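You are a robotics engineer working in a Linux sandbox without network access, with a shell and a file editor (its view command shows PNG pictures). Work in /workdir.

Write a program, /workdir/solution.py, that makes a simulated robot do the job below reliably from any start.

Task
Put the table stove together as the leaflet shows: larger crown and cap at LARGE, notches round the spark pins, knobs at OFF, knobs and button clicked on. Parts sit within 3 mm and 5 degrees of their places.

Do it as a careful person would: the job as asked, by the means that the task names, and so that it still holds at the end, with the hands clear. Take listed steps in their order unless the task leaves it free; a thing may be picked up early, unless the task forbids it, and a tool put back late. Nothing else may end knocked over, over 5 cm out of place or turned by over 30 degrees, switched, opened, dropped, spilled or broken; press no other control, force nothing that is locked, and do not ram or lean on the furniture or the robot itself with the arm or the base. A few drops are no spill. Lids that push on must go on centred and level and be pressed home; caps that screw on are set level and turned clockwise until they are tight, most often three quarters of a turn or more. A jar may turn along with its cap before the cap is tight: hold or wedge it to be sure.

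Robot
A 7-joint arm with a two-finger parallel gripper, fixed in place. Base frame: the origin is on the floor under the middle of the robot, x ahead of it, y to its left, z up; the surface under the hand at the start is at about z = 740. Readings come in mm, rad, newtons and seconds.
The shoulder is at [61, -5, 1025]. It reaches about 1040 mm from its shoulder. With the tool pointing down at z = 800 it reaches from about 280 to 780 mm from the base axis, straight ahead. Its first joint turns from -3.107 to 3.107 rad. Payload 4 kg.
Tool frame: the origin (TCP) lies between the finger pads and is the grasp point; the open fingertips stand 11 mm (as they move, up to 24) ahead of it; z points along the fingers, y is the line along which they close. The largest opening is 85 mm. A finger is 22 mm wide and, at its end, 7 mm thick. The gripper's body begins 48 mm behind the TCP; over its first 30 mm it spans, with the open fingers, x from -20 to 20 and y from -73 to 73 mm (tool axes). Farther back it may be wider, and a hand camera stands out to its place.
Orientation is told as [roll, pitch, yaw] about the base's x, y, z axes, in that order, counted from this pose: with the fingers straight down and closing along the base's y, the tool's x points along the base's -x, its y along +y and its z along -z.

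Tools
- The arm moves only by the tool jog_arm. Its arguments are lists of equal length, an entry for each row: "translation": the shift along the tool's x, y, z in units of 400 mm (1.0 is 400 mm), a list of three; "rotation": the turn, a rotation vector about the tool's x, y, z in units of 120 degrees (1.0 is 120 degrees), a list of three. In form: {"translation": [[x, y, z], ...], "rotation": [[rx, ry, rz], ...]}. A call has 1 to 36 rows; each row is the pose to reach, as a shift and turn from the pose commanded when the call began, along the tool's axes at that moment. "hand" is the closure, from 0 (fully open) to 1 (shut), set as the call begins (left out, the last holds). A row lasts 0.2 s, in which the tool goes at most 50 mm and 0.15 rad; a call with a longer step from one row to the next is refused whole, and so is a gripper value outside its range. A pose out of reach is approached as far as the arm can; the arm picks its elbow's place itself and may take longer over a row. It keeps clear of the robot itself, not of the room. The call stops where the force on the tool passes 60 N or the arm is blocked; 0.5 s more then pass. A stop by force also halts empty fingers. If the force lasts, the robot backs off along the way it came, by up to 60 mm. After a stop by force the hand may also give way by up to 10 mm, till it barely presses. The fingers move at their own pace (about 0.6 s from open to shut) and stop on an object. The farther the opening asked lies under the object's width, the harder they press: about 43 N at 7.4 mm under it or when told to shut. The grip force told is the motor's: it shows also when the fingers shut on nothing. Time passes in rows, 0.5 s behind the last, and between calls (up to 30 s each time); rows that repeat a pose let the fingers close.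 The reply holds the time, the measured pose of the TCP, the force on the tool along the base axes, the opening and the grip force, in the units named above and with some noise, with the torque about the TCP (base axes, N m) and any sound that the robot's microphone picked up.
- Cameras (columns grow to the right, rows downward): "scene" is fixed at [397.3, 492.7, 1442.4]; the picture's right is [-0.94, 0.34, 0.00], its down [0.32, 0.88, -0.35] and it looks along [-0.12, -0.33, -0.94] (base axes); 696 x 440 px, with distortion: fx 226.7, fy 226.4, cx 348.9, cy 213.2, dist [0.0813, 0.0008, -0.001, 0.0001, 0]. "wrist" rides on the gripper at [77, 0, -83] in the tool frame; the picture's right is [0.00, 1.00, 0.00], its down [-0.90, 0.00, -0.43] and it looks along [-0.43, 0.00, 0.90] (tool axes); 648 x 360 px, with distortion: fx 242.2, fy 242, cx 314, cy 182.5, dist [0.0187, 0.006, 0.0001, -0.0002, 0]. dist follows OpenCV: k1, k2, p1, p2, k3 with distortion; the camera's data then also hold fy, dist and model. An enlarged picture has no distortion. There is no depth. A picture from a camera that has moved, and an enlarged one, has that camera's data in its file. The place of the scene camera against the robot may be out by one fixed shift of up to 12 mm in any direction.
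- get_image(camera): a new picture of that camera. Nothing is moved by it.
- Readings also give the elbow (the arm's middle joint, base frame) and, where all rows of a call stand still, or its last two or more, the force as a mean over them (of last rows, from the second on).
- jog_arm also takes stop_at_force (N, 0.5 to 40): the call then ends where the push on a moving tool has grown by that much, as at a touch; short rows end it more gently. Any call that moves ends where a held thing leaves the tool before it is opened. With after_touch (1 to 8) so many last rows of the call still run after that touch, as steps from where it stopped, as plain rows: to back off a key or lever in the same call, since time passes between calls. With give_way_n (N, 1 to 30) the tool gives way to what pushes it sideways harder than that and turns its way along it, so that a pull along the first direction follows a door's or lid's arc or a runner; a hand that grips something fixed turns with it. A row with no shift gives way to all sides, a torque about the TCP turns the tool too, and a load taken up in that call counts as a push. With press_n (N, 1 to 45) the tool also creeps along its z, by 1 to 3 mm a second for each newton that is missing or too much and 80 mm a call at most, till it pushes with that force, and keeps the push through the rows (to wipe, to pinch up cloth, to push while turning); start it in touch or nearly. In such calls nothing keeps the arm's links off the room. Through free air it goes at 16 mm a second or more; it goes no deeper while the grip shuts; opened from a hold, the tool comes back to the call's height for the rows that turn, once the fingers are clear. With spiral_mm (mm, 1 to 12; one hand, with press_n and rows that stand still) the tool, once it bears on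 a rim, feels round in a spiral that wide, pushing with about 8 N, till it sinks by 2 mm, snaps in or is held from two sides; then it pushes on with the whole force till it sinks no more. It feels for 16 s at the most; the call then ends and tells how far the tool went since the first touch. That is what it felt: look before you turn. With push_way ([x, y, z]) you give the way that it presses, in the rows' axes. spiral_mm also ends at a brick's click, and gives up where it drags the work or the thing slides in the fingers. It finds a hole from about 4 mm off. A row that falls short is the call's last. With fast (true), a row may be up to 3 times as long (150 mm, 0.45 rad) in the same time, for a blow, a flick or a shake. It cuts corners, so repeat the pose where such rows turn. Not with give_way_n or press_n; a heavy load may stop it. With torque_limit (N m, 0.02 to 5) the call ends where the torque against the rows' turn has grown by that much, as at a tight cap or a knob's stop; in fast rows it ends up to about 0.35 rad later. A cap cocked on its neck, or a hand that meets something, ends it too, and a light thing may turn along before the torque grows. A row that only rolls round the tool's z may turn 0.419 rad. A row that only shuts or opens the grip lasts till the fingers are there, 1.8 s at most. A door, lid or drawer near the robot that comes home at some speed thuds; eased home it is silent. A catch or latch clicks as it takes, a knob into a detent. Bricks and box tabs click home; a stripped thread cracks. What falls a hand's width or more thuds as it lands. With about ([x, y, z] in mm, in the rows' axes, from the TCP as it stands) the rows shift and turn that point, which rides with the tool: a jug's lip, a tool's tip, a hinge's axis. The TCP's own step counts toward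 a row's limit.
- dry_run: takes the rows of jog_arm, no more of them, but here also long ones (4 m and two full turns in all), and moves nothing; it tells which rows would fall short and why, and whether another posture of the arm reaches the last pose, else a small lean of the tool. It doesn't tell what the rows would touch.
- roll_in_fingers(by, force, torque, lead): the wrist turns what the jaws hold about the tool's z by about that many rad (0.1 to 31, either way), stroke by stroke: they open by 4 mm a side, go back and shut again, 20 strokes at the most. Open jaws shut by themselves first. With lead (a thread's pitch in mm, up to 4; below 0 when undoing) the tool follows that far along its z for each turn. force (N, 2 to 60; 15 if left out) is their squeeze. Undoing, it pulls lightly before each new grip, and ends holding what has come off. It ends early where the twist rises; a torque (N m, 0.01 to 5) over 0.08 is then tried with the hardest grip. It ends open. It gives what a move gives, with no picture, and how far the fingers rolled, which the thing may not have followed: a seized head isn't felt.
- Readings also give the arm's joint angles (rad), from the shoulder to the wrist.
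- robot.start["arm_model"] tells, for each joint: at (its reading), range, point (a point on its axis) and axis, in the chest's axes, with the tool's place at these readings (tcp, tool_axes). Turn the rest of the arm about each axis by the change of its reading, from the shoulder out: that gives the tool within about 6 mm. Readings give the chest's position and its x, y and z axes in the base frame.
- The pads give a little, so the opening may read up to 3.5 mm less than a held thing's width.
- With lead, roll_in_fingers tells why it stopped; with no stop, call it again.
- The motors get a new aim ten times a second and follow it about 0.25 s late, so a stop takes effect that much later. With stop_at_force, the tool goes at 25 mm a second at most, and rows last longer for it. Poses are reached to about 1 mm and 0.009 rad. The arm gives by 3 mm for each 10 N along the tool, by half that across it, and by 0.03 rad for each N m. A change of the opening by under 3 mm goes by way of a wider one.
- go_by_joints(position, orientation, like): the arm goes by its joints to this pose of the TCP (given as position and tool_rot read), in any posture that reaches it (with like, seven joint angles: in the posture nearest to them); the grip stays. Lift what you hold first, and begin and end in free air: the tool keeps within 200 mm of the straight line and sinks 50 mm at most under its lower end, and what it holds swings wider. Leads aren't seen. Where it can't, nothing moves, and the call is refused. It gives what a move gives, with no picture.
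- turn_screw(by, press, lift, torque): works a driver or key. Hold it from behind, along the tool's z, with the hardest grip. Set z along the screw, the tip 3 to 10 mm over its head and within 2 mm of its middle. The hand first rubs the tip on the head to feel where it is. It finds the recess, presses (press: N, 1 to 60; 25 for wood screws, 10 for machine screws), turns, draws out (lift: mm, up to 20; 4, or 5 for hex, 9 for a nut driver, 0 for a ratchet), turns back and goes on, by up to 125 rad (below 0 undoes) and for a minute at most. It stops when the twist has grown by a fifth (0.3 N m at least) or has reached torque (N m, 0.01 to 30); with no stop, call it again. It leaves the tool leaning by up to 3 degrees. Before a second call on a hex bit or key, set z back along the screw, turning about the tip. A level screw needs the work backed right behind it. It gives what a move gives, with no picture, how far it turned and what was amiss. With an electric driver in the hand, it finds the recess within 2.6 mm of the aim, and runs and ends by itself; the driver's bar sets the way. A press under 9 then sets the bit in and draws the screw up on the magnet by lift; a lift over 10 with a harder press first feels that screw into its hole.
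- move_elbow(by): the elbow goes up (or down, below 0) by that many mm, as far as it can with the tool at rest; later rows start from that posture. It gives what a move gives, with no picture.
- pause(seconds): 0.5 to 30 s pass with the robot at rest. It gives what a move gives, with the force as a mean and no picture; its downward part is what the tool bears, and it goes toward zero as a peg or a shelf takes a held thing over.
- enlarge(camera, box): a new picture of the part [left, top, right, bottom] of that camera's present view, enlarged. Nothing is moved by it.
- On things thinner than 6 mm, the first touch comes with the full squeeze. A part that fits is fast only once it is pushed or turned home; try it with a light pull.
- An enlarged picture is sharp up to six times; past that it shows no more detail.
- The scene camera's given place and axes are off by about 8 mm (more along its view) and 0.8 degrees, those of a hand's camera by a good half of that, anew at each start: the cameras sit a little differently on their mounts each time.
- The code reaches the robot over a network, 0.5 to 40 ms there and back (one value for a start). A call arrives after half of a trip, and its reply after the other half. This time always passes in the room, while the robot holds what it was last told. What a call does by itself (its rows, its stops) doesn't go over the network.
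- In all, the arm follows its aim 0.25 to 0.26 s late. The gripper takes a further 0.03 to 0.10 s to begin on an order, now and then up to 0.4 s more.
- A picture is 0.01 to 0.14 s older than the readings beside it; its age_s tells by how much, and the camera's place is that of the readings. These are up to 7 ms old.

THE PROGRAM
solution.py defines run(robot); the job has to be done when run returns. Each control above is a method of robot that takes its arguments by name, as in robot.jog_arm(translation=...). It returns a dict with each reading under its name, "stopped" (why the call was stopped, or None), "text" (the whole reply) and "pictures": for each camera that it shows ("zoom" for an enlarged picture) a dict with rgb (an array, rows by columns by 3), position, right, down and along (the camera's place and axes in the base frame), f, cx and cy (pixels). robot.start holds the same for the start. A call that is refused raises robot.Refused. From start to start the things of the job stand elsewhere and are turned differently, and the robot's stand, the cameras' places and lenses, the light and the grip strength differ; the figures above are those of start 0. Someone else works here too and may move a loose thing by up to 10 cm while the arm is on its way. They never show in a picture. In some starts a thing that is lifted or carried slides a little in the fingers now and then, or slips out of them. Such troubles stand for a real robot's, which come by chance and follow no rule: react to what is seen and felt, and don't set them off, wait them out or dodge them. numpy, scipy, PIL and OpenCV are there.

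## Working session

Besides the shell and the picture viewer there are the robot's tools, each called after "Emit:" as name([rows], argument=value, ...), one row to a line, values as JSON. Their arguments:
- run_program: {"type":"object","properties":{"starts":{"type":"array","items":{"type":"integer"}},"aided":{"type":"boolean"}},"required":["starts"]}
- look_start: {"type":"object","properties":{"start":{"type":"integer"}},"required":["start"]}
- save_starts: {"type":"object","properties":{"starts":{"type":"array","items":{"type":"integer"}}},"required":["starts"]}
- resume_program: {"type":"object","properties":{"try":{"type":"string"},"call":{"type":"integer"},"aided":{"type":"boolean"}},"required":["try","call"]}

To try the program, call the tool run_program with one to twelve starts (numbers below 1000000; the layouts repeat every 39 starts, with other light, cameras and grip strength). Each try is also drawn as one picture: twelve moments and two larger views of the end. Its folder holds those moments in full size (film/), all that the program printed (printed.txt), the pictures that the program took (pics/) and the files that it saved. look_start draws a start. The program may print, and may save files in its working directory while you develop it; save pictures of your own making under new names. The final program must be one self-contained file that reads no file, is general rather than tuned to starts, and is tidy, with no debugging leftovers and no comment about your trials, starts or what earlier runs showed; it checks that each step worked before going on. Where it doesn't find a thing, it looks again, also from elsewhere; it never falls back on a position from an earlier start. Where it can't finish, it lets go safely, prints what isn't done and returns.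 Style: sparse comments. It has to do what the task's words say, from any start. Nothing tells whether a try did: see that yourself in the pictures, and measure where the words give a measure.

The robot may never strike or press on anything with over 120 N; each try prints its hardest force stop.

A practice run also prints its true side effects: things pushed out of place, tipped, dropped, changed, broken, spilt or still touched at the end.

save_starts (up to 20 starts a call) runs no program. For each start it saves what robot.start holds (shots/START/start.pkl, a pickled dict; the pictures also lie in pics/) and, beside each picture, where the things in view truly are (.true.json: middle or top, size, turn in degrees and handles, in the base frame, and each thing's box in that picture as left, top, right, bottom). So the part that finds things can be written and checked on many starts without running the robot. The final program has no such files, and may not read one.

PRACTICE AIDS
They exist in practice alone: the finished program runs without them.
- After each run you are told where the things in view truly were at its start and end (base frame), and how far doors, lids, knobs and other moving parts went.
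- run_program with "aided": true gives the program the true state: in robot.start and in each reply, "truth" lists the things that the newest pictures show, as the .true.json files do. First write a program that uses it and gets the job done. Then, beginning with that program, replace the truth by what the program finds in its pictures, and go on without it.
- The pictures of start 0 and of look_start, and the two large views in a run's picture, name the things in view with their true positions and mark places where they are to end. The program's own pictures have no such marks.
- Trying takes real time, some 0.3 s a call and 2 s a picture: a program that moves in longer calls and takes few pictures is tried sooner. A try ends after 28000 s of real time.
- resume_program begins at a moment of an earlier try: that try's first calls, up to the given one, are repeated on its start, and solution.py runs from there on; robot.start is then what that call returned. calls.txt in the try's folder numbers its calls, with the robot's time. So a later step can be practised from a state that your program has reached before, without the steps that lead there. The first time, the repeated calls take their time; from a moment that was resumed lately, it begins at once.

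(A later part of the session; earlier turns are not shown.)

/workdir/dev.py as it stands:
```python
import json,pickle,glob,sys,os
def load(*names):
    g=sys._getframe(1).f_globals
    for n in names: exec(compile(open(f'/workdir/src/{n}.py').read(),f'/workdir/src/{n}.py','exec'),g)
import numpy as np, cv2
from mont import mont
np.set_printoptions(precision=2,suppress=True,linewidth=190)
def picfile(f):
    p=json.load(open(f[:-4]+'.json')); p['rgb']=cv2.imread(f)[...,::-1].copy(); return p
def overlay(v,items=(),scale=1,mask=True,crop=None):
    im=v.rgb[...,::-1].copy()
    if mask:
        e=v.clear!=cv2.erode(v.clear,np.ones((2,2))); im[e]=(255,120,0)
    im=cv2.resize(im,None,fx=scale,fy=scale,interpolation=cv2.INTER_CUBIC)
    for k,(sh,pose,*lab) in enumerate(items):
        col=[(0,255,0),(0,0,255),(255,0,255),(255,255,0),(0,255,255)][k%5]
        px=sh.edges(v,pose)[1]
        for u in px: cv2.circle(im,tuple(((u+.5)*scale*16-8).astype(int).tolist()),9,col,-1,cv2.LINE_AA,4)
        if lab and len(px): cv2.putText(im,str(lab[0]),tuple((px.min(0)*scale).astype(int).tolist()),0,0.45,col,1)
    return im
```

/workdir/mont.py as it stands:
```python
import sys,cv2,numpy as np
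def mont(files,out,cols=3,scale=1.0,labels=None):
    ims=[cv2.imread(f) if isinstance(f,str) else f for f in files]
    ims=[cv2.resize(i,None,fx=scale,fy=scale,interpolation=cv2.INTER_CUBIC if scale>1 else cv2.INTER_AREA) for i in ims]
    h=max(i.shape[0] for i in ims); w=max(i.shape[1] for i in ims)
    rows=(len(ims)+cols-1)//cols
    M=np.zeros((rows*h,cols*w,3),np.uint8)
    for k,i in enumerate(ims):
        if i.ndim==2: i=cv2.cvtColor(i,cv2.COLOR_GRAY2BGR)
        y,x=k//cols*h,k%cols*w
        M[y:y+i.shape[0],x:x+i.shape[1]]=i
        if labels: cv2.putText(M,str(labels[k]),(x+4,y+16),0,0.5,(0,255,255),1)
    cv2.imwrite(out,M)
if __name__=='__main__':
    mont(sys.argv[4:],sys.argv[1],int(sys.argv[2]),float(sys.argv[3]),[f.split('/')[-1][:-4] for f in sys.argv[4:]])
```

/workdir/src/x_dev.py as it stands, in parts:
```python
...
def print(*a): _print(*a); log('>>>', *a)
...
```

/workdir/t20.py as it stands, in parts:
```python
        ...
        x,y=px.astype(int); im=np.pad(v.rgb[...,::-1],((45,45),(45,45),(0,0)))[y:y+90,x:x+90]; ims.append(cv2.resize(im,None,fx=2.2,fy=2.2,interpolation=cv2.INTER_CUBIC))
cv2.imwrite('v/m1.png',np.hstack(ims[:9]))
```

```bash
cd /workdir; cat src/e_world.py src/f_job.py
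```

```text
# ---------------------------------------------------------------- the table and what stands on it

TRAY_FLOOR, TRAY_RIM = 3.7, 11.0
TRAY_EDGE = joined([straight_line((150 * s, -150, 9), (150 * s, 150, 9), (s, 0, 0), 12) for s in (1, -1)]
                   + [straight_line((-125, 175 * s, 9), (125, 175 * s, 9), (0, s, 0), 12) for s in (1, -1)])
LEAFLET_EDGE = joined([straight_line((210 * s, -96, 0), (210 * s, y, z), (s, 0, 0), 10)
                       for s in (1, -1) for y, z in ((38, 265), (50, 0))]
                      + [straight_line((-210, -96, 0), (210, -96, 0), (0, -1, 0), 16)])


def find_sheet(views, frame, edge, around, within):
    """The pose of a pale tray or leaflet, by its edge against the wood. Searches x, y and turn."""
    points, outward, _ = edge
    colours = [cv2.GaussianBlur(np.log(view.rgb + np.float32(12)), (0, 0), 0.8) for view in views]
    best, within = np.array(around, float), np.array(within, float)
    for pace, band in ((7.0, 8.0), (2.0, 3.5), (0.7, 2.0)):
        paces = np.array([pace, pace, pace / 250])
        ticks = [b + np.arange(-w, w + 1e-6, p) for b, w, p in zip(best, within, paces)]
        places = box(ticks[0], ticks[1], [0])
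        scores = np.zeros((len(ticks[2]), len(places)))
        for row, angle in zip(scores, ticks[2]):
            sides = carry(turn(z=angle), np.stack([points + band * outward, points - band * outward]))
            for view, colour in zip(views, colours):
                pixels = view.project(carry(frame, sides[:, None] + places[:, None]))
                brown = view.pick(colour[..., 0] - colour[..., 2], pixels)
                row += (np.clip(brown[0] - brown[1], -0.4, 0.4) * view.sees(pixels).all(0)).sum(1)
        k, i = np.unravel_index(scores.argmax(), scores.shape)
        best, within = np.r_[places[i, :2], ticks[2][k]], 1.5 * paces
    return frame @ shift(*best[:2]) @ turn(z=best[2]) if scores.max() > 4 else None


def seats_on(stove, side):
    """The seats in the leaflet's order; side is that of the large burner."""
    pairs = (('large', side), ('small', -side))

    def at(x, y, z, facing=0.0):
        return stove @ shift(x, y, z) @ turn(z=facing)

    seats = [Part(PAN, at(x * BURNER_X, BURNER_Y, 0)) for _, x in pairs]
    seats += [Part(CROWNS[size], at(x * BURNER_X, BURNER_Y, 8.3, -math.pi / 2)) for size, x in pairs]
    seats += [Part(CAPS[size], at(x * BURNER_X, BURNER_Y, 24)) for size, x in pairs]
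    seats += [Part(SUPPORT, at(x * BURNER_X, BURNER_Y, 0)) for _, x in pairs]
    seats += [Part(BEZEL, at(x * BURNER_X, CONTROL_Y, 0)) for _, x in pairs]
    seats += [Part(KNOB, at(x * BURNER_X, CONTROL_Y, 5, math.pi / 2)) for _, x in pairs]
    return seats + [Part(BUTTON, at(0, CONTROL_Y, 3))]


class Move:
    """How a part is taken: the hold, the opening around it, and the tool where it lies and where it goes."""

    def __init__(self, cost, hold, opening, source, target):
        self.cost, self.hold, self.opening, self.source, self.target = cost, hold, opening, source, target


class World:
    """What is known to stand where, and how the hand gets on among it."""

    def __init__(self, stove, side):
        self.stove, self.table = stove, raised(stove, -STOVE_HEIGHT)
        self.seats = seats_on(stove, side)
        self.trays, self.leaflet = [], self.table @ shift(0, 320)
        self.loose, self.leads, self.filled = [], [], []

    def wanted(self):
        return [kind for kind in KINDS if any(seat.kind is kind and seat not in self.filled for seat in self.seats)]

    def on_table(self, place):
        x, y, _ = np.abs(local(self.stove, place) + [0, 10, 0])
        return x > 220 or y > 130

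    def floor(self, place):
        """The height of the stove's plate, the tray or the table under the place."""
        if not self.on_table(place):
            return self.stove[2, 3]
        on_tray = any(np.all(np.abs(local(tray, place)[:2]) < (150, 175)) for tray in self.trays)
        return self.table[2, 3] + TRAY_FLOOR * on_tray

    def update(self, seen):
        """Takes in the parts of one view. A new one stands for an unseen one of its kind nearby."""
        for part in seen:
            if part not in self.loose:
                same = [old for old in self.loose if old.kind is part.kind and old not in seen]
                stale = min(same, key=lambda old: old.apart(part.pose), default=None)
                if stale and stale.apart(part.pose) < 130:
                    self.loose.remove(stale)
                self.loose.append(part)

    def forget(self, part):
        self.loose = [other for other in self.loose if other is not part]
        self.leads = [lead for lead in self.leads if lead.kind is not part.kind or lead.apart(part.pose) > 10]

    def blocks(self, without=None):
        stove = self.stove
        blocks = [Block(self.table, 2000, 0, 0), Block(stove @ shift(0, -10), (221, 131), 0, 2),
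                  Block(stove @ shift(145, 120), (8, 22), -10), Block(shift(*SHOULDER), 70, 100)]
        blocks += [Block(stove @ shift(x, CONTROL_Y), 4, 16.5) for x in (-BURNER_X, 0, BURNER_X)]
        for x in (-BURNER_X, BURNER_X):
            burner = stove @ shift(x, BURNER_Y)
            blocks += [Block(burner, 28, 4), Block(burner, 19, 16), Block(burner @ shift(0, -24), 2.5, 26)]
        for tray in self.trays:
            blocks += [Block(tray, (151, 176), TRAY_RIM, 16, 7), Block(tray, (150, 175), TRAY_FLOOR, 16)]
        blocks += [Block(self.leaflet @ shift(0, y / 2), (216, 102 - y / 2), min(2 * y + 34, 270), 0)
                   for y in range(0, 134, 17)]
        return blocks + [block for part in self.loose + self.filled if part is not without
                         for block in part.kind.blocks(part.pose)]

    def gaps(self, tools, points, without=None):
        """For each pose, the gaps between its points and each obstacle nearby."""
        tools = np.asarray(tools)
        points = points @ tools[:, :3, :3].transpose(0, 2, 1) + tools[:, None, :3, 3]
        middle = tools[:, :3, 3].mean(0)
        reach = np.linalg.norm(points[..., :2] - middle[:2], axis=2).max() + 30
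        return np.array([block.gap(points).min(1) for block in self.blocks(without)
                         if block.gap(middle * [1, 1, 0]) < reach]).T

    def best_tool(self, pose, turns, hold, opening, without=None):
        """The cost and the pose of the tool that best holds a part there, turned by one of the turns."""
        tools = [pose @ turn(z=angle) @ hold.tool for angle in turns]
        tools = [tool for tool in tools if tool[2, 2] < -0.5 and reachable(tool) and reachable(raised(tool, 50))]
        if not tools:
            return math.inf, None
        gaps = self.gaps(tools, hand_points(hold.width, opening), without)
        costs = np.where(gaps < 0.5, math.inf, np.maximum(0, 10 - gaps) ** 2 / 4).sum(1)
        costs += [abs(posture(tool)[6]) + 12 * (1 + tool[2, 2]) for tool in tools]
        return costs.min(), tools[costs.argmin()]

    def plan(self, part, goal, turns):
        """The best move of the part to the goal, turned there by one of the turns, or None."""
        best = Move(math.inf, None, None, None, None)
        for hold in sorted(part.kind.holds, key=lambda hold: hold.cost):
            for spare, extra in ((12, 0), (7, 6)):
                if hold.cost + extra < best.cost:
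                    opening = hold.width + spare
                    here, source = self.best_tool(part.pose, part.kind.turns(), hold, opening, part)
                    if hold.cost + extra + here < best.cost:
                        release = goal if self.on_table(goal[:3, 3]) else raised(goal, hold.short)
                        there, target = self.best_tool(release, turns, hold, opening, part)
                        if hold.cost + extra + here + there < best.cost:
                            best = Move(hold.cost + extra + here + there, hold, opening, source, target)
        return best if best.hold else None

    def free_spot(self, part):
        """A level place on a tray, well within reach, with the most room around it."""
        spots = [tray @ shift(x, y, TRAY_FLOOR) for tray in self.trays
                 for x in range(-120, 121, 15) for y in range(-150, 151, 15)]
        spots = [spot for spot in spots if 330 < length((spot[:3, 3] - SHOULDER)[:2]) < 640]
        if not spots:
            return None
        places = np.array([spot[:3, 3] for spot in spots])
        room = np.min([block.gap(places + [0, 0, -1]) for block in self.blocks(part)
                       if block.pose[2, 3] + block.top > places[0, 2] + 1], 0)
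        return spots[room.argmax()] if room.max() > 0.75 * part.kind.radius + 10 else None


# ---------------------------------------------------------------- finding things

TABLE_HEIGHT = 740.0
CRUISE = 66.0           # height over the stove's plate that clears everything on it
SURE, LIKELY = 0.58, 0.4    # scores of a fit in an enlarged picture


class Scout:
    """Moves about over the table and keeps the world up to date."""
    STOVE_VIEWS = ((0, 40, 0, 0.1), (-130, 20, 1.57, 0), (-100, 20, 1.57, 0.6), (-110, 50, 0, -0.3),
                   (110, 50, 0, 0.45), (100, 20, -1.57, 0.6), (130, 20, -1.57, 0))
    TABLE_VIEWS = ((420, 130), (400, -120), (0, -170), (-400, -120), (-420, 130))

    def __init__(self, arm):
        self.arm, self.eye = arm, Eye(arm)
        self.world = None

    def find_stove(self):
        """Finds the stove, calibrates the camera on it and returns the views."""
        for distance, bearing in itertools.product((380, 460), (0.45, 0.0, 0.9, -0.5)):
            middle = SHOULDER * [1, 1, 0] + carry(turn(z=bearing), [470, 0, TABLE_HEIGHT + STOVE_HEIGHT])
            self.arm.settle(next(self.eye.viewpoints(middle, distance)))
            stove = stove_from_rings(ring_places(self.eye.picture(), middle))[0]
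            if stove is None:
                continue
            views = []
            for x, y, facing, slant in self.STOVE_VIEWS:
                for tool in self.eye.viewpoints(carry(stove, [x, y, 0]), 280, heading(stove) + math.pi / 2 + facing, slant):
                    self.arm.sweep([tool])
                    views.append(self.eye.picture())
                    break
            found = calibrate(views, stove)
            if found:
                self.eye.mount, stove = found
                self.world = World(stove, large_side(views, stove))
                return views
        raise Trouble('the stove was not found')

    def get_bearings(self):
        stove_views, views = self.find_stove(), []
        world = self.world
        for x, y in self.TABLE_VIEWS:
            self.arm.sweep([next(self.eye.viewpoints(carry(world.table, [x, y, 0]), 350))])
            views.append(self.eye.picture())
            self.scan(views[-1])
        trays = [find_sheet(views, world.table, TRAY_EDGE, (x, 0, 0), (63, 84, 0.112)) for x in (-400, 400)]
        world.trays = [tray for tray in trays if tray is not None]
        leaflet = find_sheet(stove_views + views, world.table, LEAFLET_EDGE, (0, 320, 0), (140, 98, 0.196))
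        if leaflet is not None:
            world.leaflet = leaflet

    def travel(self, goal, cargo=None):
        """Goes to the goal over everything, and round the front of the leaflet if need be."""
        stove = self.world.stove
        points = hand_points(self.arm.opening, self.arm.opening)
        if cargo is not None:
            points = np.r_[points, cargo]

        def aloft(tool):
            return raised(tool, max(0, stove[2, 3] + CRUISE - carry(tool, points)[:, 2].min()))

        def in_front(tool):
            return shift(*-stove[:3, 1] * max(0, local(stove, tool[:3, 3])[1] - 20)) @ tool

        up, down = aloft(self.arm.aim), aloft(goal)
        rows = [row for row in self.arm.route([up, down]) if row[2, 3] > min(up[2, 3], down[2, 3]) - 1]
        detour = [in_front(up), in_front(down)] if self.world.gaps(rows, points).min() < 15 else []
        self.arm.sweep([up, *detour, down, goal])

    def look_at(self, target, distance, slant=0.0, aside=0.0):
        hand = hand_points(self.arm.opening, self.arm.opening)
        for extra, more in itertools.product((0, 60), (0, 0.6, -0.6, 1.2, -1.2)):
            for tool in self.eye.viewpoints(target, distance + extra, azimuth(target) + aside + more, slant):
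                if self.world.gaps([tool], hand).min() > 25:
                    self.travel(tool)
                    return
        raise Trouble('there is no room to look')

    def examine(self, part):
        """What an enlarged picture shows of this kind at the part's place."""
        view = self.eye.picture(part.corners())
        fit = part.kind.recognise(view, part.pose)
        return Part(part.kind, fit.pose, fit.score, view)

    def scan(self, view):
        """Adds the loose parts that the view shows to the world, and forgets where they lay before."""
        world = self.world
        middle = np.r_[view.eye[:2], world.table[2, 3] + 2.5]
        hints = [hint for kind in world.wanted() for hint in kind.hints(view, middle, 300)
                 if world.on_table(hint.place)]
        seen = []
        for hint in sorted(hints, key=lambda hint: -hint.score):
            known = [part for part in world.loose if part.kind is hint.kind and part.apart(hint.pose) < 8]
            if known:
                seen += known
            elif not any(part.apart(hint.pose) < 0.6 * part.kind.radius for part in seen if part.kind is not SUPPORT):
                found = self.examine(hint)
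                if found.score > SURE:
                    seen.append(found)
                elif found.score > LIKELY:
                    world.leads.append(found)
        world.update(seen)

    def survey(self, aside=0.0):
        for x, y in self.TABLE_VIEWS:
            self.look_at(carry(self.world.table, [x, y, 0]), 350, aside=aside)
            self.scan(self.eye.picture())

    def locate(self, seat):
        """A fresh, close sighting of a loose part for the seat."""
        world = self.world
        for aside in (0.0, 0.7, -0.7, None):
            while parts := ([part for part in world.loose if part.kind is seat.kind]
                            or [part for part in world.leads if part.kind is seat.kind]):
                part = min(parts, key=lambda part: part.apart(seat.pose))
                self.look_at(part.place, 200 + part.kind.radius, aside=aside or 0.0)
                found = self.examine(part)
                world.forget(part)
                if found.score > SURE:
                    world.loose.append(found)
                    return found
                self.scan(self.eye.picture())
                world.forget(part)
            if aside is not None:
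                self.survey(aside)
        raise Trouble(f'no {seat.kind.name} was found')
```

```bash
cd /workdir; cat src/g_fit.py src/x_dev.py src/x_drop.py; cat rp.py lg.sh
```

```text
# ---------------------------------------------------------------- handling

HOVER = 34.0


class Load:
    """A part in the fingers: its pose in the tool frame, and that pose as the camera saw it."""

    def __init__(self, kind, move, in_tool):
        self.kind, self.hold, self.opening, self.width = kind, move.hold, move.opening, move.hold.width
        self.in_tool, self.seen, self.swell = in_tool, in_tool, None

    @property
    def tool(self):
        return np.linalg.inv(self.in_tool)

    def corners(self):
        return carry(self.in_tool, self.kind.shape.corners)

    def fit(self, view, guess, slack, search):
        fit = Fit(self.kind.shape, view.tool @ guess, [view], slack, search, self.swell, self.hold.axes)
        fit.in_tool = np.linalg.inv(view.tool) @ fit.pose
        return fit

    def refit(self, view):
        """The part's pose after it may have slid down, turned or swung between the pads."""
        spin = 0.05 * bool(self.kind.period)
        fits = [self.fit(view, self.seen, [3, 0.3, 3, self.kind.sway, swing, spin], 4) for swing in (0, self.kind.swing)]
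        if max(fit.score for fit in fits) < 0.5:
            fits += [self.fit(view, np.linalg.inv(view.tool) @ raised(view.tool @ self.seen, -drop),
                              [4, 0.3, 4, self.kind.sway, 2 * self.kind.swing, spin], 7) for drop in (0, 5, 10)]
        return plainest(fits)


class Fitter:
    """Takes the parts one by one and seats them."""

    def __init__(self, robot):
        self.arm = Arm(robot)
        self.scout = Scout(self.arm)
        self.eye = self.scout.eye
        self.load = None

    @property
    def world(self):
        return self.scout.world

    def rise(self, height):
        self.arm.line(within_reach(raised(self.arm.aim, height)), pace=15)

    def push(self, force, rows=8, **options):
        arm = self.arm
        arm.follow([arm.aim] * rows, press_n=force, push_way=(-arm.aim[2, :3]).tolist(), **options)

    def holding(self):
        return self.load is not None and self.arm.opening > self.load.width - 3

    def view_load(self, load):
        return self.eye.picture(carry(self.arm.pose, load.corners()), 6)

    def measure(self, part):
        """Measures the part from a second place. Where it seems to rest level, it is taken to."""
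        kind, view = part.kind, self.eye.picture(part.corners())
        spin = 0.05 * bool(kind.period)
        free = Fit(kind.shape, part.pose, [part.view, view], [2, 2, 4, 0.05, 0.05, spin], 2.5)
        fits = [Fit(kind.shape, free.pose, [view], [1, 1, 0, 0, 0, spin], 1.5)]
        for rest in {self.world.floor(part.place) + perch for perch in (0, kind.perch)}:
            if abs(free.pose[2, 3] - rest) < 3 and lean(free.pose) < 2.5 / kind.radius:
                level = shift(*free.pose[:2, 3], rest) @ turn(z=heading(free.pose))
                fits.insert(0, Fit(kind.shape, level, [view], [2, 2, 0.2, 0, 0, spin], 2))
        fit = plainest(fits, 0.15)
        if fit.score < 0.4:
            raise Trouble(f'the {kind.name} has moved')
        part.pose = fit.pose

    def pick(self, part, move):
        arm, kind = self.arm, part.kind
        grasp = np.linalg.inv(part.pose) @ move.source
        arm.grip(move.opening)
        self.scout.travel(raised(move.source, 50))
        self.measure(part)
        tool = part.pose @ grasp
        arm.line(raised(tool, 45), rest=1)
        arm.line(tool, pace=5, stop_at_force=4)
        if arm.pose[2, 3] > tool[2, 3] + 2.5:
            raise Trouble(f'something is in the way at the {kind.name}')
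        arm.grip(0)
        load = Load(kind, move, np.linalg.inv(arm.pose) @ part.pose)
        view = self.view_load(load)
        fit = load.fit(view, load.in_tool, [0.5, 2, 0.3, kind.sway, 0.005, 0.05 * bool(kind.period)], 3)
        if abs(arm.opening - load.width) > 2.5 or fit.score < 0.35:
            arm.grip(move.opening)
            raise Trouble(f'the {kind.name} is not between the fingers')
        load.in_tool, load.seen, load.swell = fit.in_tool, fit.in_tool, fit.swell
        load.seen = load.refit(view).in_tool
        self.load = load
        self.world.forget(part)

    def check_load(self):
        """Measures the load anew. It has slid if it is neither as it looked nor as it was taken."""
        load = self.load
        if not self.holding():
            raise Trouble(f'the {load.kind.name} slipped out of the fingers')
        fit = load.refit(self.view_load(load))
        changes = [difference(before, fit.in_tool) for before in (load.seen, load.in_tool)]
        change = min(changes, key=lambda change: length(change * [1, 1, 1, 40, 40, 40]))
        log('slide', load.kind.name, six(changes[0]), six(changes[1]), self.arm.opening)
        if fit.score > 0.35 and length(change * [1, 1, 1, 40, 40, 40]) > 1.0:
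            load.in_tool, load.seen = load.in_tool @ step(change), fit.in_tool

    def bring(self, goal):
        """Carries the load over the goal and lowers it till it touches."""
        arm, load = self.arm, self.load
        self.rise(30)
        self.scout.travel(raised(goal @ load.tool, HOVER), load.corners())
        self.check_load()
        tool = goal @ load.tool
        arm.line(raised(tool, HOVER - 4), rest=1)
        arm.line(raised(tool, min(0, load.hold.short - 2.5)), pace=3, stop_at_force=6)
        log('down', load.kind.name, six(difference(goal, arm.pose @ load.in_tool)), bool(arm.stopped), arm.force)

    def work_home(self, goal):
        """Presses and rubs the load into its seat; returns whether it got there."""
        arm, load = self.arm, self.load

        def proud():
            return (arm.pose @ load.in_tool)[2, 3] - goal[2, 3]

        if proud() > 1.5:
            self.check_load()
        pushes = 0
        for least, most, force, options in ((1.5, 4, 8, {}), (2.2, 12, 12, dict(rows=4, spiral_mm=3))):
            if least < proud() < most:
                self.push(force, **options)
                log('push', force, proud(), arm.sounds)
                pushes += 1
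        if load.kind.clicks and proud() < 4:
            self.push(22)
            log('click', proud(), arm.sounds)
            pushes += 1
        if pushes:
            self.push(3)
        return proud() < 3

    def let_go(self):
        self.arm.grip(self.load.opening)
        self.load = None
        self.rise(45)

    def is_seated(self, seat, pose):
        """Whether a picture shows the part at this pose in the seat."""
        kind, view = seat.kind, self.eye.picture(seat.corners())
        spin = 0.1 * bool(kind.period)
        level, free = (Fit(kind.shape, pose, [view], [1.5, 1.5, 2 * k, 0.03 * k, 0.03 * k, spin], 3) for k in (0, 1))
        return (free.score > kind.plain and length(level.change[:2]) < 2.6 and abs(level.change[5]) < 0.06
                and abs(free.change[2]) < 2.8 and lean(free.pose) < 0.06)

    def set_aside(self):
        """Puts the load down where there is room."""
        world, load = self.world, self.load
        spot = world.free_spot(Part(load.kind, self.arm.pose @ load.in_tool))
        tool = None if spot is None else world.best_tool(raised(spot, 2), ALL_ROUND, load, load.opening)[1]
        if tool is None:
            tool = self.source
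        self.bring(tool @ load.in_tool)
        world.loose.append(Part(load.kind, self.arm.pose @ load.in_tool))
        self.let_go()

    def fill(self, seat):
        world, kind = self.world, seat.kind
        part = self.scout.locate(seat)
        move = world.plan(part, seat.pose, kind.turns())
        if move is None or move.cost > 45:
            spot = world.free_spot(part)
            relay = None if spot is None else world.plan(part, spot, ALL_ROUND)
            if relay and (move is None or relay.cost + 25 < move.cost):
                self.source = relay.source
                self.pick(part, relay)
                self.set_aside()
                return
        if move is None:
            raise Trouble(f'the {kind.name} is out of reach')
        self.source = move.source
        self.pick(part, move)
        goal = move.target @ np.linalg.inv(move.hold.tool)
        self.arm.sounds.clear()
        for _ in range(3):
            self.bring(goal)
            if self.work_home(goal):
                break
            print('not home', kind.name)
        self.let_go()
        if not self.is_seated(seat, raised(goal, -move.hold.short)):
            print('not seated', kind.name)
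        world.filled.append(seat)

    def recover(self):
        if self.holding():
            self.set_aside()
        elif self.load:
            self.world.leads.append(Part(self.load.kind, self.arm.pose @ self.load.in_tool))
            place = self.world.leads.pop().place
            self.load = None
            self.scout.look_at(np.r_[place[:2], self.world.floor(place)], 280)
            self.scout.scan(self.eye.picture())
        else:
            self.rise(45)

    def work(self):
        self.scout.get_bearings()
        for seat in self.world.seats:
            for _ in range(5):
                try:
                    self.fill(seat)
                except Trouble as trouble:
                    print(seat.kind.name, str(trouble)[:75])
                    if 'was found' in str(trouble):
                        return
                    self.recover()
                if seat in self.world.filled:
                    break
            else:
                return


def run(robot):
    Fitter(robot).work()

import sys, os, time, pickle
np.set_printoptions(precision=2, suppress=True, linewidth=200)
CALLS = [0]; TRUTH = []; LOG = open('log.txt', 'w'); _print = print; SHOTS = []
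def log(*a): _print(*a, file=LOG, flush=True)
def print(*a): _print(*a); log('>>>', *a)
def six(d): return np.r_[d[:3], np.degrees(d[3:6])].round(1)
def log_calls(robot):
    def hook(name, fn):
        def g(**kw):
            CALLS[0] += 1
            r = fn(**kw)
            if 'truth' in r: TRUTH[:] = r['truth']
            if name in ('get_image', 'enlarge'): return r
            a = {k: (len(v) if k == 'translation' else v) for k, v in kw.items() if k not in ('rotation', 'like', 'orientation', 'position', 'push_way')}
            log(' ', CALLS[0], name[:3], a, *[np.array(r[k]) for k in ('position', 'joint angles', 'contact_force', 'opening', 'grip_force', 'heard') if k in r], (r.get('stopped') or '')[:60],
                  *[l[:200] for l in r['text'].split('\n') if 'reach' in l or 'short' in l or 'touch' in l or 'spiral' in l or 'sank' in l])
            return r
        return g
    for name in ('jog_arm', 'get_image', 'enlarge', 'go_by_joints', 'move_elbow', 'pause', 'dry_run'):
        setattr(robot, name, hook(name, getattr(robot, name)))
def overlay(v, shape, pose, label):
    im = v.rgb[..., ::-1].copy()
    e = v.clear != cv2.erode(v.clear, np.ones((2, 2))); im[e] = (255, 120, 0)
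    for u in shape.edges(v, pose)[1]: cv2.circle(im, tuple((u * 16).astype(int).tolist()), 9, (0, 255, 0), -1, cv2.LINE_AA, 4)
    cv2.putText(im, label, (4, 16), 0, 0.55, (0, 255, 255), 1); return im
_Fit = Fit
class Fit(_Fit):
    def __init__(self, shape, guess, views, *a, **k):
        super().__init__(shape, guess, views, *a, **k)
        f = sys._getframe(1); names = []
        while f and len(names) < 6: names.append(f.f_code.co_name); f = f.f_back
        if 'hints' in names or 'ring_sightings' in names or 'large_side' in names: return
        kind = next((q for q in KINDS if q.shape is shape), None)
        if kind is None or (names[0] == 'recognise' and shape is kind.rough and a[0][0] > 3): return
        who = '<'.join([n for n in names if n[0] != '<' and n not in ('fit', 'refit')][:2])
        t = min((t for t in TRUTH if 'size' in t and t['name'].split()[-1] == kind.name.split()[-1]), key=lambda t: length(self.pose[:3, 3] - t['centre']), default=None)
        tr = '' if t is None else f"TRUE d={np.r_[(carry(self.pose,[0,0,kind.height/2]) - t['centre'])].round(1)} yaw {math.degrees(wrap(heading(self.pose) - math.radians(t['yaw'] + 90 * (kind is KNOB)), kind.period or 1e-6)):.0f} tilt {t['tilt']}"
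        log(CALLS[0], who, kind.name, f'score {self.score:.2f} sight {self.sight:.2f} swell {self.swell:.1f}', six(self.change), self.pose[:3, 3].round(1), f'lean {math.degrees(lean(self.pose)):.1f}', tr)
        cv2.imwrite(f'f{CALLS[0]:04d}_{who.split("<")[0]}.jpg', overlay(views[-1], shape, self.pose, f'{CALLS[0]} {who} {self.score:.2f}'))
_run = run
def run(robot):
    log_calls(robot)
    _run(robot)
    log('cpu', time.process_time(), 'calls', CALLS[0])


import random
DROPS = []
def truth_of(kind, place):
    ts = [t for t in TRUTH if 'size' in t and t['name'].split()[-1] == kind.name.split()[-1] and (kind.name.split()[0] not in ('large', 'small') or t['name'].split()[0] == kind.name.split()[0])]
    return min(ts, key=lambda t: length(place[:2] - t['centre'][:2]), default=None)
def pack(v): return dict(rgb=v.rgb, position=v.given[:3, 3], right=v.given[:3, 0], down=v.given[:3, 1], along=v.given[:3, 2], f=v.focal[0], fy=v.focal[1], cx=v.centre[0] + .5, cy=v.centre[1] + .5, dist=v.distortion), v.tool, v.opening
class Dropped(Exception): pass
class Dropper(Fitter):
    drops = 0
    def bring(self, goal):
        if self.drops <= 0: return super().bring(goal)
        self.drops -= 1
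        arm, load = self.arm, self.load
        self.rise(30)
        def sweep(goals):
            rows = arm.route(goals); n = min(len(rows), int(len(rows) * random.uniform(0.25, 1.15)) + 1)
            arm.follow(rows[:n]); self.at = arm.pose @ load.in_tool
            arm.follow(rows[n:n + 3] + [rows[min(n + 2, len(rows) - 1)]] * 4, hand=max(0, 1 - (load.width + 25) / 85))
            raise Dropped
        arm.sweep = sweep
        try: self.scout.travel(raised(goal @ load.tool, HOVER), load.corners())
        finally: del arm.sweep
    def work(self):
        random.seed(int(abs(self.arm.joints.sum()) * 1e4) + 1)
        self.scout.get_bearings(); world = self.world; skipped = []
        for seat in world.seats:
            kind = seat.kind
            self.drops = random.random() < (0.35 if kind in (PAN, *CROWNS.values()) else 0.8)
            if any(seat.apart(o.pose) < 5 for o in skipped): self.drops = 1
            for _ in range(4):
                try: self.fill(seat)
                except Trouble as trouble:
                    log('>>> trouble', kind.name, str(trouble)[:75]); self.recover()
                    if 'found' in str(trouble) or 'reach' in str(trouble): break
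                except Dropped:
                    self.load = None; place = self.at[:3, 3].copy(); place[2] = world.floor(place); views = []
                    self.arm.grip(85)
                    self.scout.look_at(place, 280); views.append(self.eye.picture())
                    t = truth_of(kind, place)
                    if t is None: log('DROP', kind.name, 'lost'); break
                    c = np.array(t['centre'], float); near = box(*[(x - kind.radius - 15, x + kind.radius + 15) for x in c[:2]], (c[2],))
                    for slant, aside in ((0, 0), (0.5, 0.5)):
                        self.scout.look_at(c, 200 + kind.radius, slant, aside); views += [self.eye.picture(), self.eye.picture(near)]
                    t = truth_of(kind, c); c = np.array(t['centre'], float)
                    rest = c[2] - kind.height / 2 - world.floor(c)
                    log('DROP', kind.name, 'from', local(world.stove, self.at[:3, 3]).round(), 'to', local(world.stove, c).round(), 'tilt', t['tilt'], 'rest %.0f' % rest)
                    DROPS.append(dict(kind=kind.name, at=self.at, truth=t, views=[pack(v) for v in views], mount=self.eye.mount, stove=world.stove, trays=world.trays, leaflet=world.leaflet, seat=world.seats.index(seat),
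                                      filled=[world.seats.index(s) for s in world.filled], loose=[(p.kind.name, p.pose) for p in world.loose]))
                    pickle.dump(DROPS, open('drops.pkl', 'wb'))
                    part = Part(kind, shift(*c - [0, 0, kind.height / 2]) @ turn(z=math.radians(t['yaw'] + 90 * (kind is KNOB))))
                    if part.apart(seat.pose) < 3 and abs(part.place[2] - seat.place[2]) < 2 and not kind.clicks: world.filled.append(seat); break
                    if t['tilt'] > 5 or any(seat.apart(o.pose) < 5 for o in skipped):
                        part.kind = copy.copy(kind); world.loose.append(part); break
                    world.loose.append(part)
                if seat in world.filled: break
            if seat not in world.filled: skipped.append(seat); log('SKIP', kind.name)
import copy
Fitter = Dropper
"""replay helpers: pictures of a run by call number"""
from data import *
import re
load('a_arm','b_view','c_stove','d_parts','e_world')
K={k.name:k for k in KINDS}
def pics(run):
    calls=[int(l.split()[0]) for l in open(f'runs/{run}/calls.txt') if l.split()[-1] in('get_image','enlarge')]
    fs=sorted((f for f in glob.glob(f'runs/{run}/pics/*.png') if not os.path.basename(f).startswith('000')),key=lambda f:int(os.path.basename(f).split('_')[0]))
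    assert len(fs)==len(calls),(len(fs),len(calls))
    return dict(zip(calls,fs))
def view(f,opening=85,mount=np.zeros(6)):
    p=picfile(f); v=View(p,mount,np.eye(4),opening)
    it=shift(77,0,-83); it[:3,:3]=np.array([[0,1,0],[-.9026,0,-.4305],[-.4305,0,.9026]]).T
    return View(p,mount,v.given@np.linalg.inv(it),opening)
def entries(run,who,name):
    for l in open(f'runs/{run}/log.txt'):
        m=re.match(r'(\d+) (\S+) (.*) score (\S+) .*\] \[(.*)\] lean (\S+) TRUE d=\[(.*)\]',l)
        if m and m[2]==who and m[3]==name:
            yield int(m[1]),float(m[4]),np.array(m[5].split(),float),np.array(m[7].split(),float)
def mount_of(run):
    f=f'runs/{run}/mount.npy'
    if not os.path.exists(f):
        P=pics(run); cs=sorted(P); vs=[view(P[c]) for c in cs[1:9]]
        middle=SHOULDER*[1,1,0]+carry(turn(z=.45),[470,0,794.6])
        st=stove_from_rings(ring_places(vs[0],middle))[0]
        m,st=calibrate(vs[1:],st); np.save(f,np.r_[m,st.ravel()])
    return np.load(f)[:6]
def all_entries(run):
    for l in open(f'runs/{run}/log.txt'):
        m=re.match(r'(\d+) (\S+) (.*) score (\S+) .*\] \[(.*)\] lean (\S+) TRUE d=\[(.*)\]',l)
        if m: yield int(m[1]),m[2],m[3],float(m[4]),np.array(m[5].split(),float),np.array(m[7].split(),float)
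#!/bin/bash
# lg.sh rundir from to
awk -v a=$2 -v b=$3 '/^ *[0-9]/{n=$1+0; p=(n>=a && n<=b)} p' runs/$1/log.txt | sed -E 's/  +/ /g; s/the commanded pose.*//; s/\{.translation.: //; s/(\]) \[[^]]*\] (\[)/\1 \2/' | cut -c1-${4:-170}
```

```bash
cd /workdir; for d in runs/022_*; do echo == $d; grep -E 'DROP|SKIP|>>>' $d/log.txt | sed -E 's/  +/ /g' | cut -c1-130; done; cat data.py
```

```text
== runs/022_start10
DROP drip pan from [-338. -54. 66.] to [-342. -59. -37.] tilt 7 rest 7
SKIP drip pan
DROP large crown from [-111. 20. 43.] to [-111. 19. 18.] tilt 0 rest 8
DROP large cap from [-273. 32. 62.] to [-261. 32. -44.] tilt 6 rest 2
SKIP large cap
DROP small cap from [280. 73. 65.] to [282. 71. -45.] tilt 0 rest 1
>>> trouble small cap the small cap has moved
DROP pan support from [-126. 29. 66.] to [-132. 32. 23.] tilt 0 rest 0
SKIP pan support
DROP pan support from [371. 50. 66.] to [368. 33. -24.] tilt 2 rest 4
>>> trouble knob bezel no knob bezel was found
SKIP knob bezel
DROP knob from [-123. -103. 67.] to [-192. -85. 12.] tilt 137 rest -0
SKIP knob
DROP knob from [ 189. -119. 68.] to [ 184. -117. 12.] tilt 0 rest -0
SKIP knob
DROP spark button from [ 77. -99. 65.] to [ 55. -101. 7.] tilt 0 rest 1
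== runs/022_start11
DROP drip pan from [-402. -90. 67.] to [-401. -87. -30.] tilt 16 rest 14
SKIP drip pan
DROP drip pan from [111. 21. 34.] to [103. 21. 11.] tilt 4 rest 4
DROP large crown from [-192. 95. 58.] to [-200. 85. 12.] tilt 11 rest 2
SKIP large crown
DROP small crown from [224. 179. 55.] to [220. 180. -44.] tilt 6 rest 1
SKIP small crown
>>> trouble large cap the large cap is not between the fingers
DROP large cap from [-110. 20. 58.] to [-110. 21. 22.] tilt 12 rest 17
SKIP large cap
DROP small cap from [108. 21. 61.] to [108. 23. 22.] tilt 0 rest 17
SKIP small cap
== runs/022_start22
DROP drip pan from [311. -53. 64.] to [315. -60. -31.] tilt 13 rest 12
SKIP drip pan
DROP small crown from [110. 21. 43.] to [111. 21. 19.] tilt 0 rest 9
DROP large cap from [-132. 16. 63.] to [-152. 14. 27.] tilt 33 rest 21
SKIP large cap
>>> trouble small cap the small cap is out of reach
SKIP small cap
DROP pan support from [-110. 20. 42.] to [-109. 21. 24.] tilt 0 rest 1
DROP pan support from [114. 22. 65.] to [110. 21. 24.] tilt 0 rest 1
DROP knob bezel from [-133. -106. 67.] to [-136. -103. 3.] tilt 0 rest 0
>>> trouble knob bezel no knob bezel was found
SKIP knob bezel
DROP knob from [-192. -104. 66.] to [-192. -105. 13.] tilt 0 rest 0
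DROP knob from [ 110. -107. 38.] to [ 111. -106. 20.] tilt 0 rest 7
SKIP knob
>>> trouble spark button the spark button is not between the fingers
>>> trouble spark button the spark button is not between the fingers
>>> trouble spark button the spark button is not between the fingers
== runs/022_start5
DROP drip pan from [-327. -59. 67.] to [-324. -64. -35.] tilt 9 rest 9
SKIP drip pan
DROP drip pan from [107. 21. 35.] to [111. 21. 8.] tilt 0 rest 1
DROP large crown from [-109. 19. 41.] to [-110. 20. 19.] tilt 0 rest 9
DROP small crown from [126. 36. 60.] to [121. 29. 27.] tilt 0 rest 17
DROP large cap from [-268. 17. 63.] to [-260. 15. -40.] tilt 16 rest 5
SKIP large cap
DROP pan support from [-351. 45. 65.] to [-338. 55. -23.] tilt 2 rest 4
SKIP pan support
DROP knob bezel from [ -98. -107. 65.] to [ -91. -109. 12.] tilt 26 rest 9
SKIP knob bezel
>>> trouble knob bezel no knob bezel was found
SKIP knob bezel
DROP knob from [-131. -110. 65.] to [-132. -111. 13.] tilt 0 rest 0
SKIP knob
DROP knob from [ 227. -118. 65.] to [ 453. -112. -34.] tilt 86 rest 4
SKIP knob
DROP spark button from [144. -74. 64.] to [ 59. -93. 8.] tilt 0 rest 1
== runs/022_start7
DROP small crown from [241. 78. 57.] to [233. 77. -25.] tilt 63 rest 20
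SKIP small crown
DROP large cap from [-154. 20. 61.] to [-153. 18. 24.] tilt 26 rest 19
SKIP large cap
DROP small cap from [234. 16. 63.] to [236. 14. -30.] tilt 116 rest 19
SKIP small cap
DROP pan support from [-177. 29. 67.] to [-175. 29. 20.] tilt 13 rest -3
SKIP pan support
DROP pan support from [284. 38. 66.] to [272. 66. -2.] tilt 15 rest 26
SKIP pan support
DROP knob bezel from [-218. -81. 67.] to [-210. -86. 2.] tilt 0 rest -0
>>> trouble knob bezel the knob bezel is not between the fingers
DROP knob bezel from [155. -99. 65.] to [ 142. -100. 2.] tilt 0 rest -0
>>> trouble knob the knob is not between the fingers
DROP knob from [-110. -107. 39.] to [-111. -106. 19.] tilt 0 rest 7
>>> not home knob
>>> not home knob
>>> not home knob
>>> not seated knob
>>> trouble knob no knob was found
SKIP knob
DROP spark button from [ 0. -107. 37.] to [ -1. -106. 11.] tilt 0 rest 4
== runs/022_start9
DROP drip pan from [110. 19. 33.] to [110. 20. 7.] tilt 0 rest 0
DROP small cap from [114. 22. 61.] to [109. 20. 30.] tilt 0 rest 25
DROP pan support from [-110. 22. 40.] to [-110. 21. 23.] tilt 0 rest 0
DROP pan support from [321. 51. 68.] to [508. 84. -29.] tilt 1 rest -1
DROP knob bezel from [-109. -107. 34.] to [-110. -107. 2.] tilt 0 rest 0
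DROP knob bezel from [176. -94. 66.] to [171. -95. 2.] tilt 0 rest 0
DROP knob from [-123. -154. 66.] to [-222. -154. -39.] tilt 90 rest 4
SKIP knob
DROP spark button from [ 1. -105. 38.] to [ 1. -108. 11.] tilt 0 rest 5
from dev import *
def kind_of(t):
    n=t['name']
    for w,k in (('pan support','support'),('drip','pan'),('large notched','crownL'),('small notched','crownS'),('large flame','capL'),('small flame','capS'),('bezel','bezel'),('pointer','knob'),('button','button')):
        if w in n: return k
def datasets(pat='runs/01[45]_*/data.pkl'):
    for f in sorted(glob.glob(pat)):
        yield f.split('/')[1],pickle.load(open(f,'rb'))
def true_pose(t):
    k=kind_of(t); a=np.radians(t['yaw']+(90 if k=='knob' else 0)); T=np.eye(4); T[:2,:2]=[[np.cos(a),-np.sin(a)],[np.sin(a),np.cos(a)]]
    T[:3,3]=[*t['centre'][:2],t['foot_top_z'][0]]; return T
def kinds(g): return dict(pan=g['PAN'],support=g['SUPPORT'],crownL=g['CROWNS']['large'],crownS=g['CROWNS']['small'],capL=g['CAPS']['large'],capS=g['CAPS']['small'],bezel=g['BEZEL'],knob=g['KNOB'],button=g['BUTTON'])
```

```bash
cd /workdir; cat dev.py | head -40; cat > t22.py <<'E'
from rp import *
ims=[]
for f in sorted(glob.glob('runs/022_*/drops.pkl')):
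    for i,d in enumerate(pickle.load(open(f,'rb'))):
        if d['truth']['tilt']>3 or 1:
            im=d['views'][2][0]['rgb'][...,::-1]; h,w=im.shape[:2]; s=190/max(h,w); im=cv2.resize(im,None,fx=s,fy=s,interpolation=cv2.INTER_AREA)
            c=np.zeros((190,190,3),np.uint8); c[:im.shape[0],:im.shape[1]]=im
            cv2.putText(c,f"{f.split('/')[1][9:]}.{i} {d['truth']['tilt']}",(2,14),0,.5,(0,255,255),1); ims.append(c)
print(len(ims))
while len(ims)%9: ims.append(np.zeros_like(ims[0]))
cv2.imwrite('v/m1.png',np.vstack([np.hstack(ims[i:i+9]) for i in range(0,len(ims),9)]))
E
python3 t22.py
```

```text
import json,pickle,glob,sys,os
def load(*names):
    g=sys._getframe(1).f_globals
    for n in names: exec(compile(open(f'/workdir/src/{n}.py').read(),f'/workdir/src/{n}.py','exec'),g)
import numpy as np, cv2
from mont import mont
np.set_printoptions(precision=2,suppress=True,linewidth=190)
def picfile(f):
    p=json.load(open(f[:-4]+'.json')); p['rgb']=cv2.imread(f)[...,::-1].copy(); return p
def overlay(v,items=(),scale=1,mask=True,crop=None):
    im=v.rgb[...,::-1].copy()
    if mask:
        e=v.clear!=cv2.erode(v.clear,np.ones((2,2))); im[e]=(255,120,0)
    im=cv2.resize(im,None,fx=scale,fy=scale,interpolation=cv2.INTER_CUBIC)
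    for k,(sh,pose,*lab) in enumerate(items):
        col=[(0,255,0),(0,0,255),(255,0,255),(255,255,0),(0,255,255)][k%5]
        px=sh.edges(v,pose)[1]
        for u in px: cv2.circle(im,tuple(((u+.5)*scale*16-8).astype(int).tolist()),9,col,-1,cv2.LINE_AA,4)
        if lab and len(px): cv2.putText(im,str(lab[0]),tuple((px.min(0)*scale).astype(int).tolist()),0,0.45,col,1)
    return im
50
```

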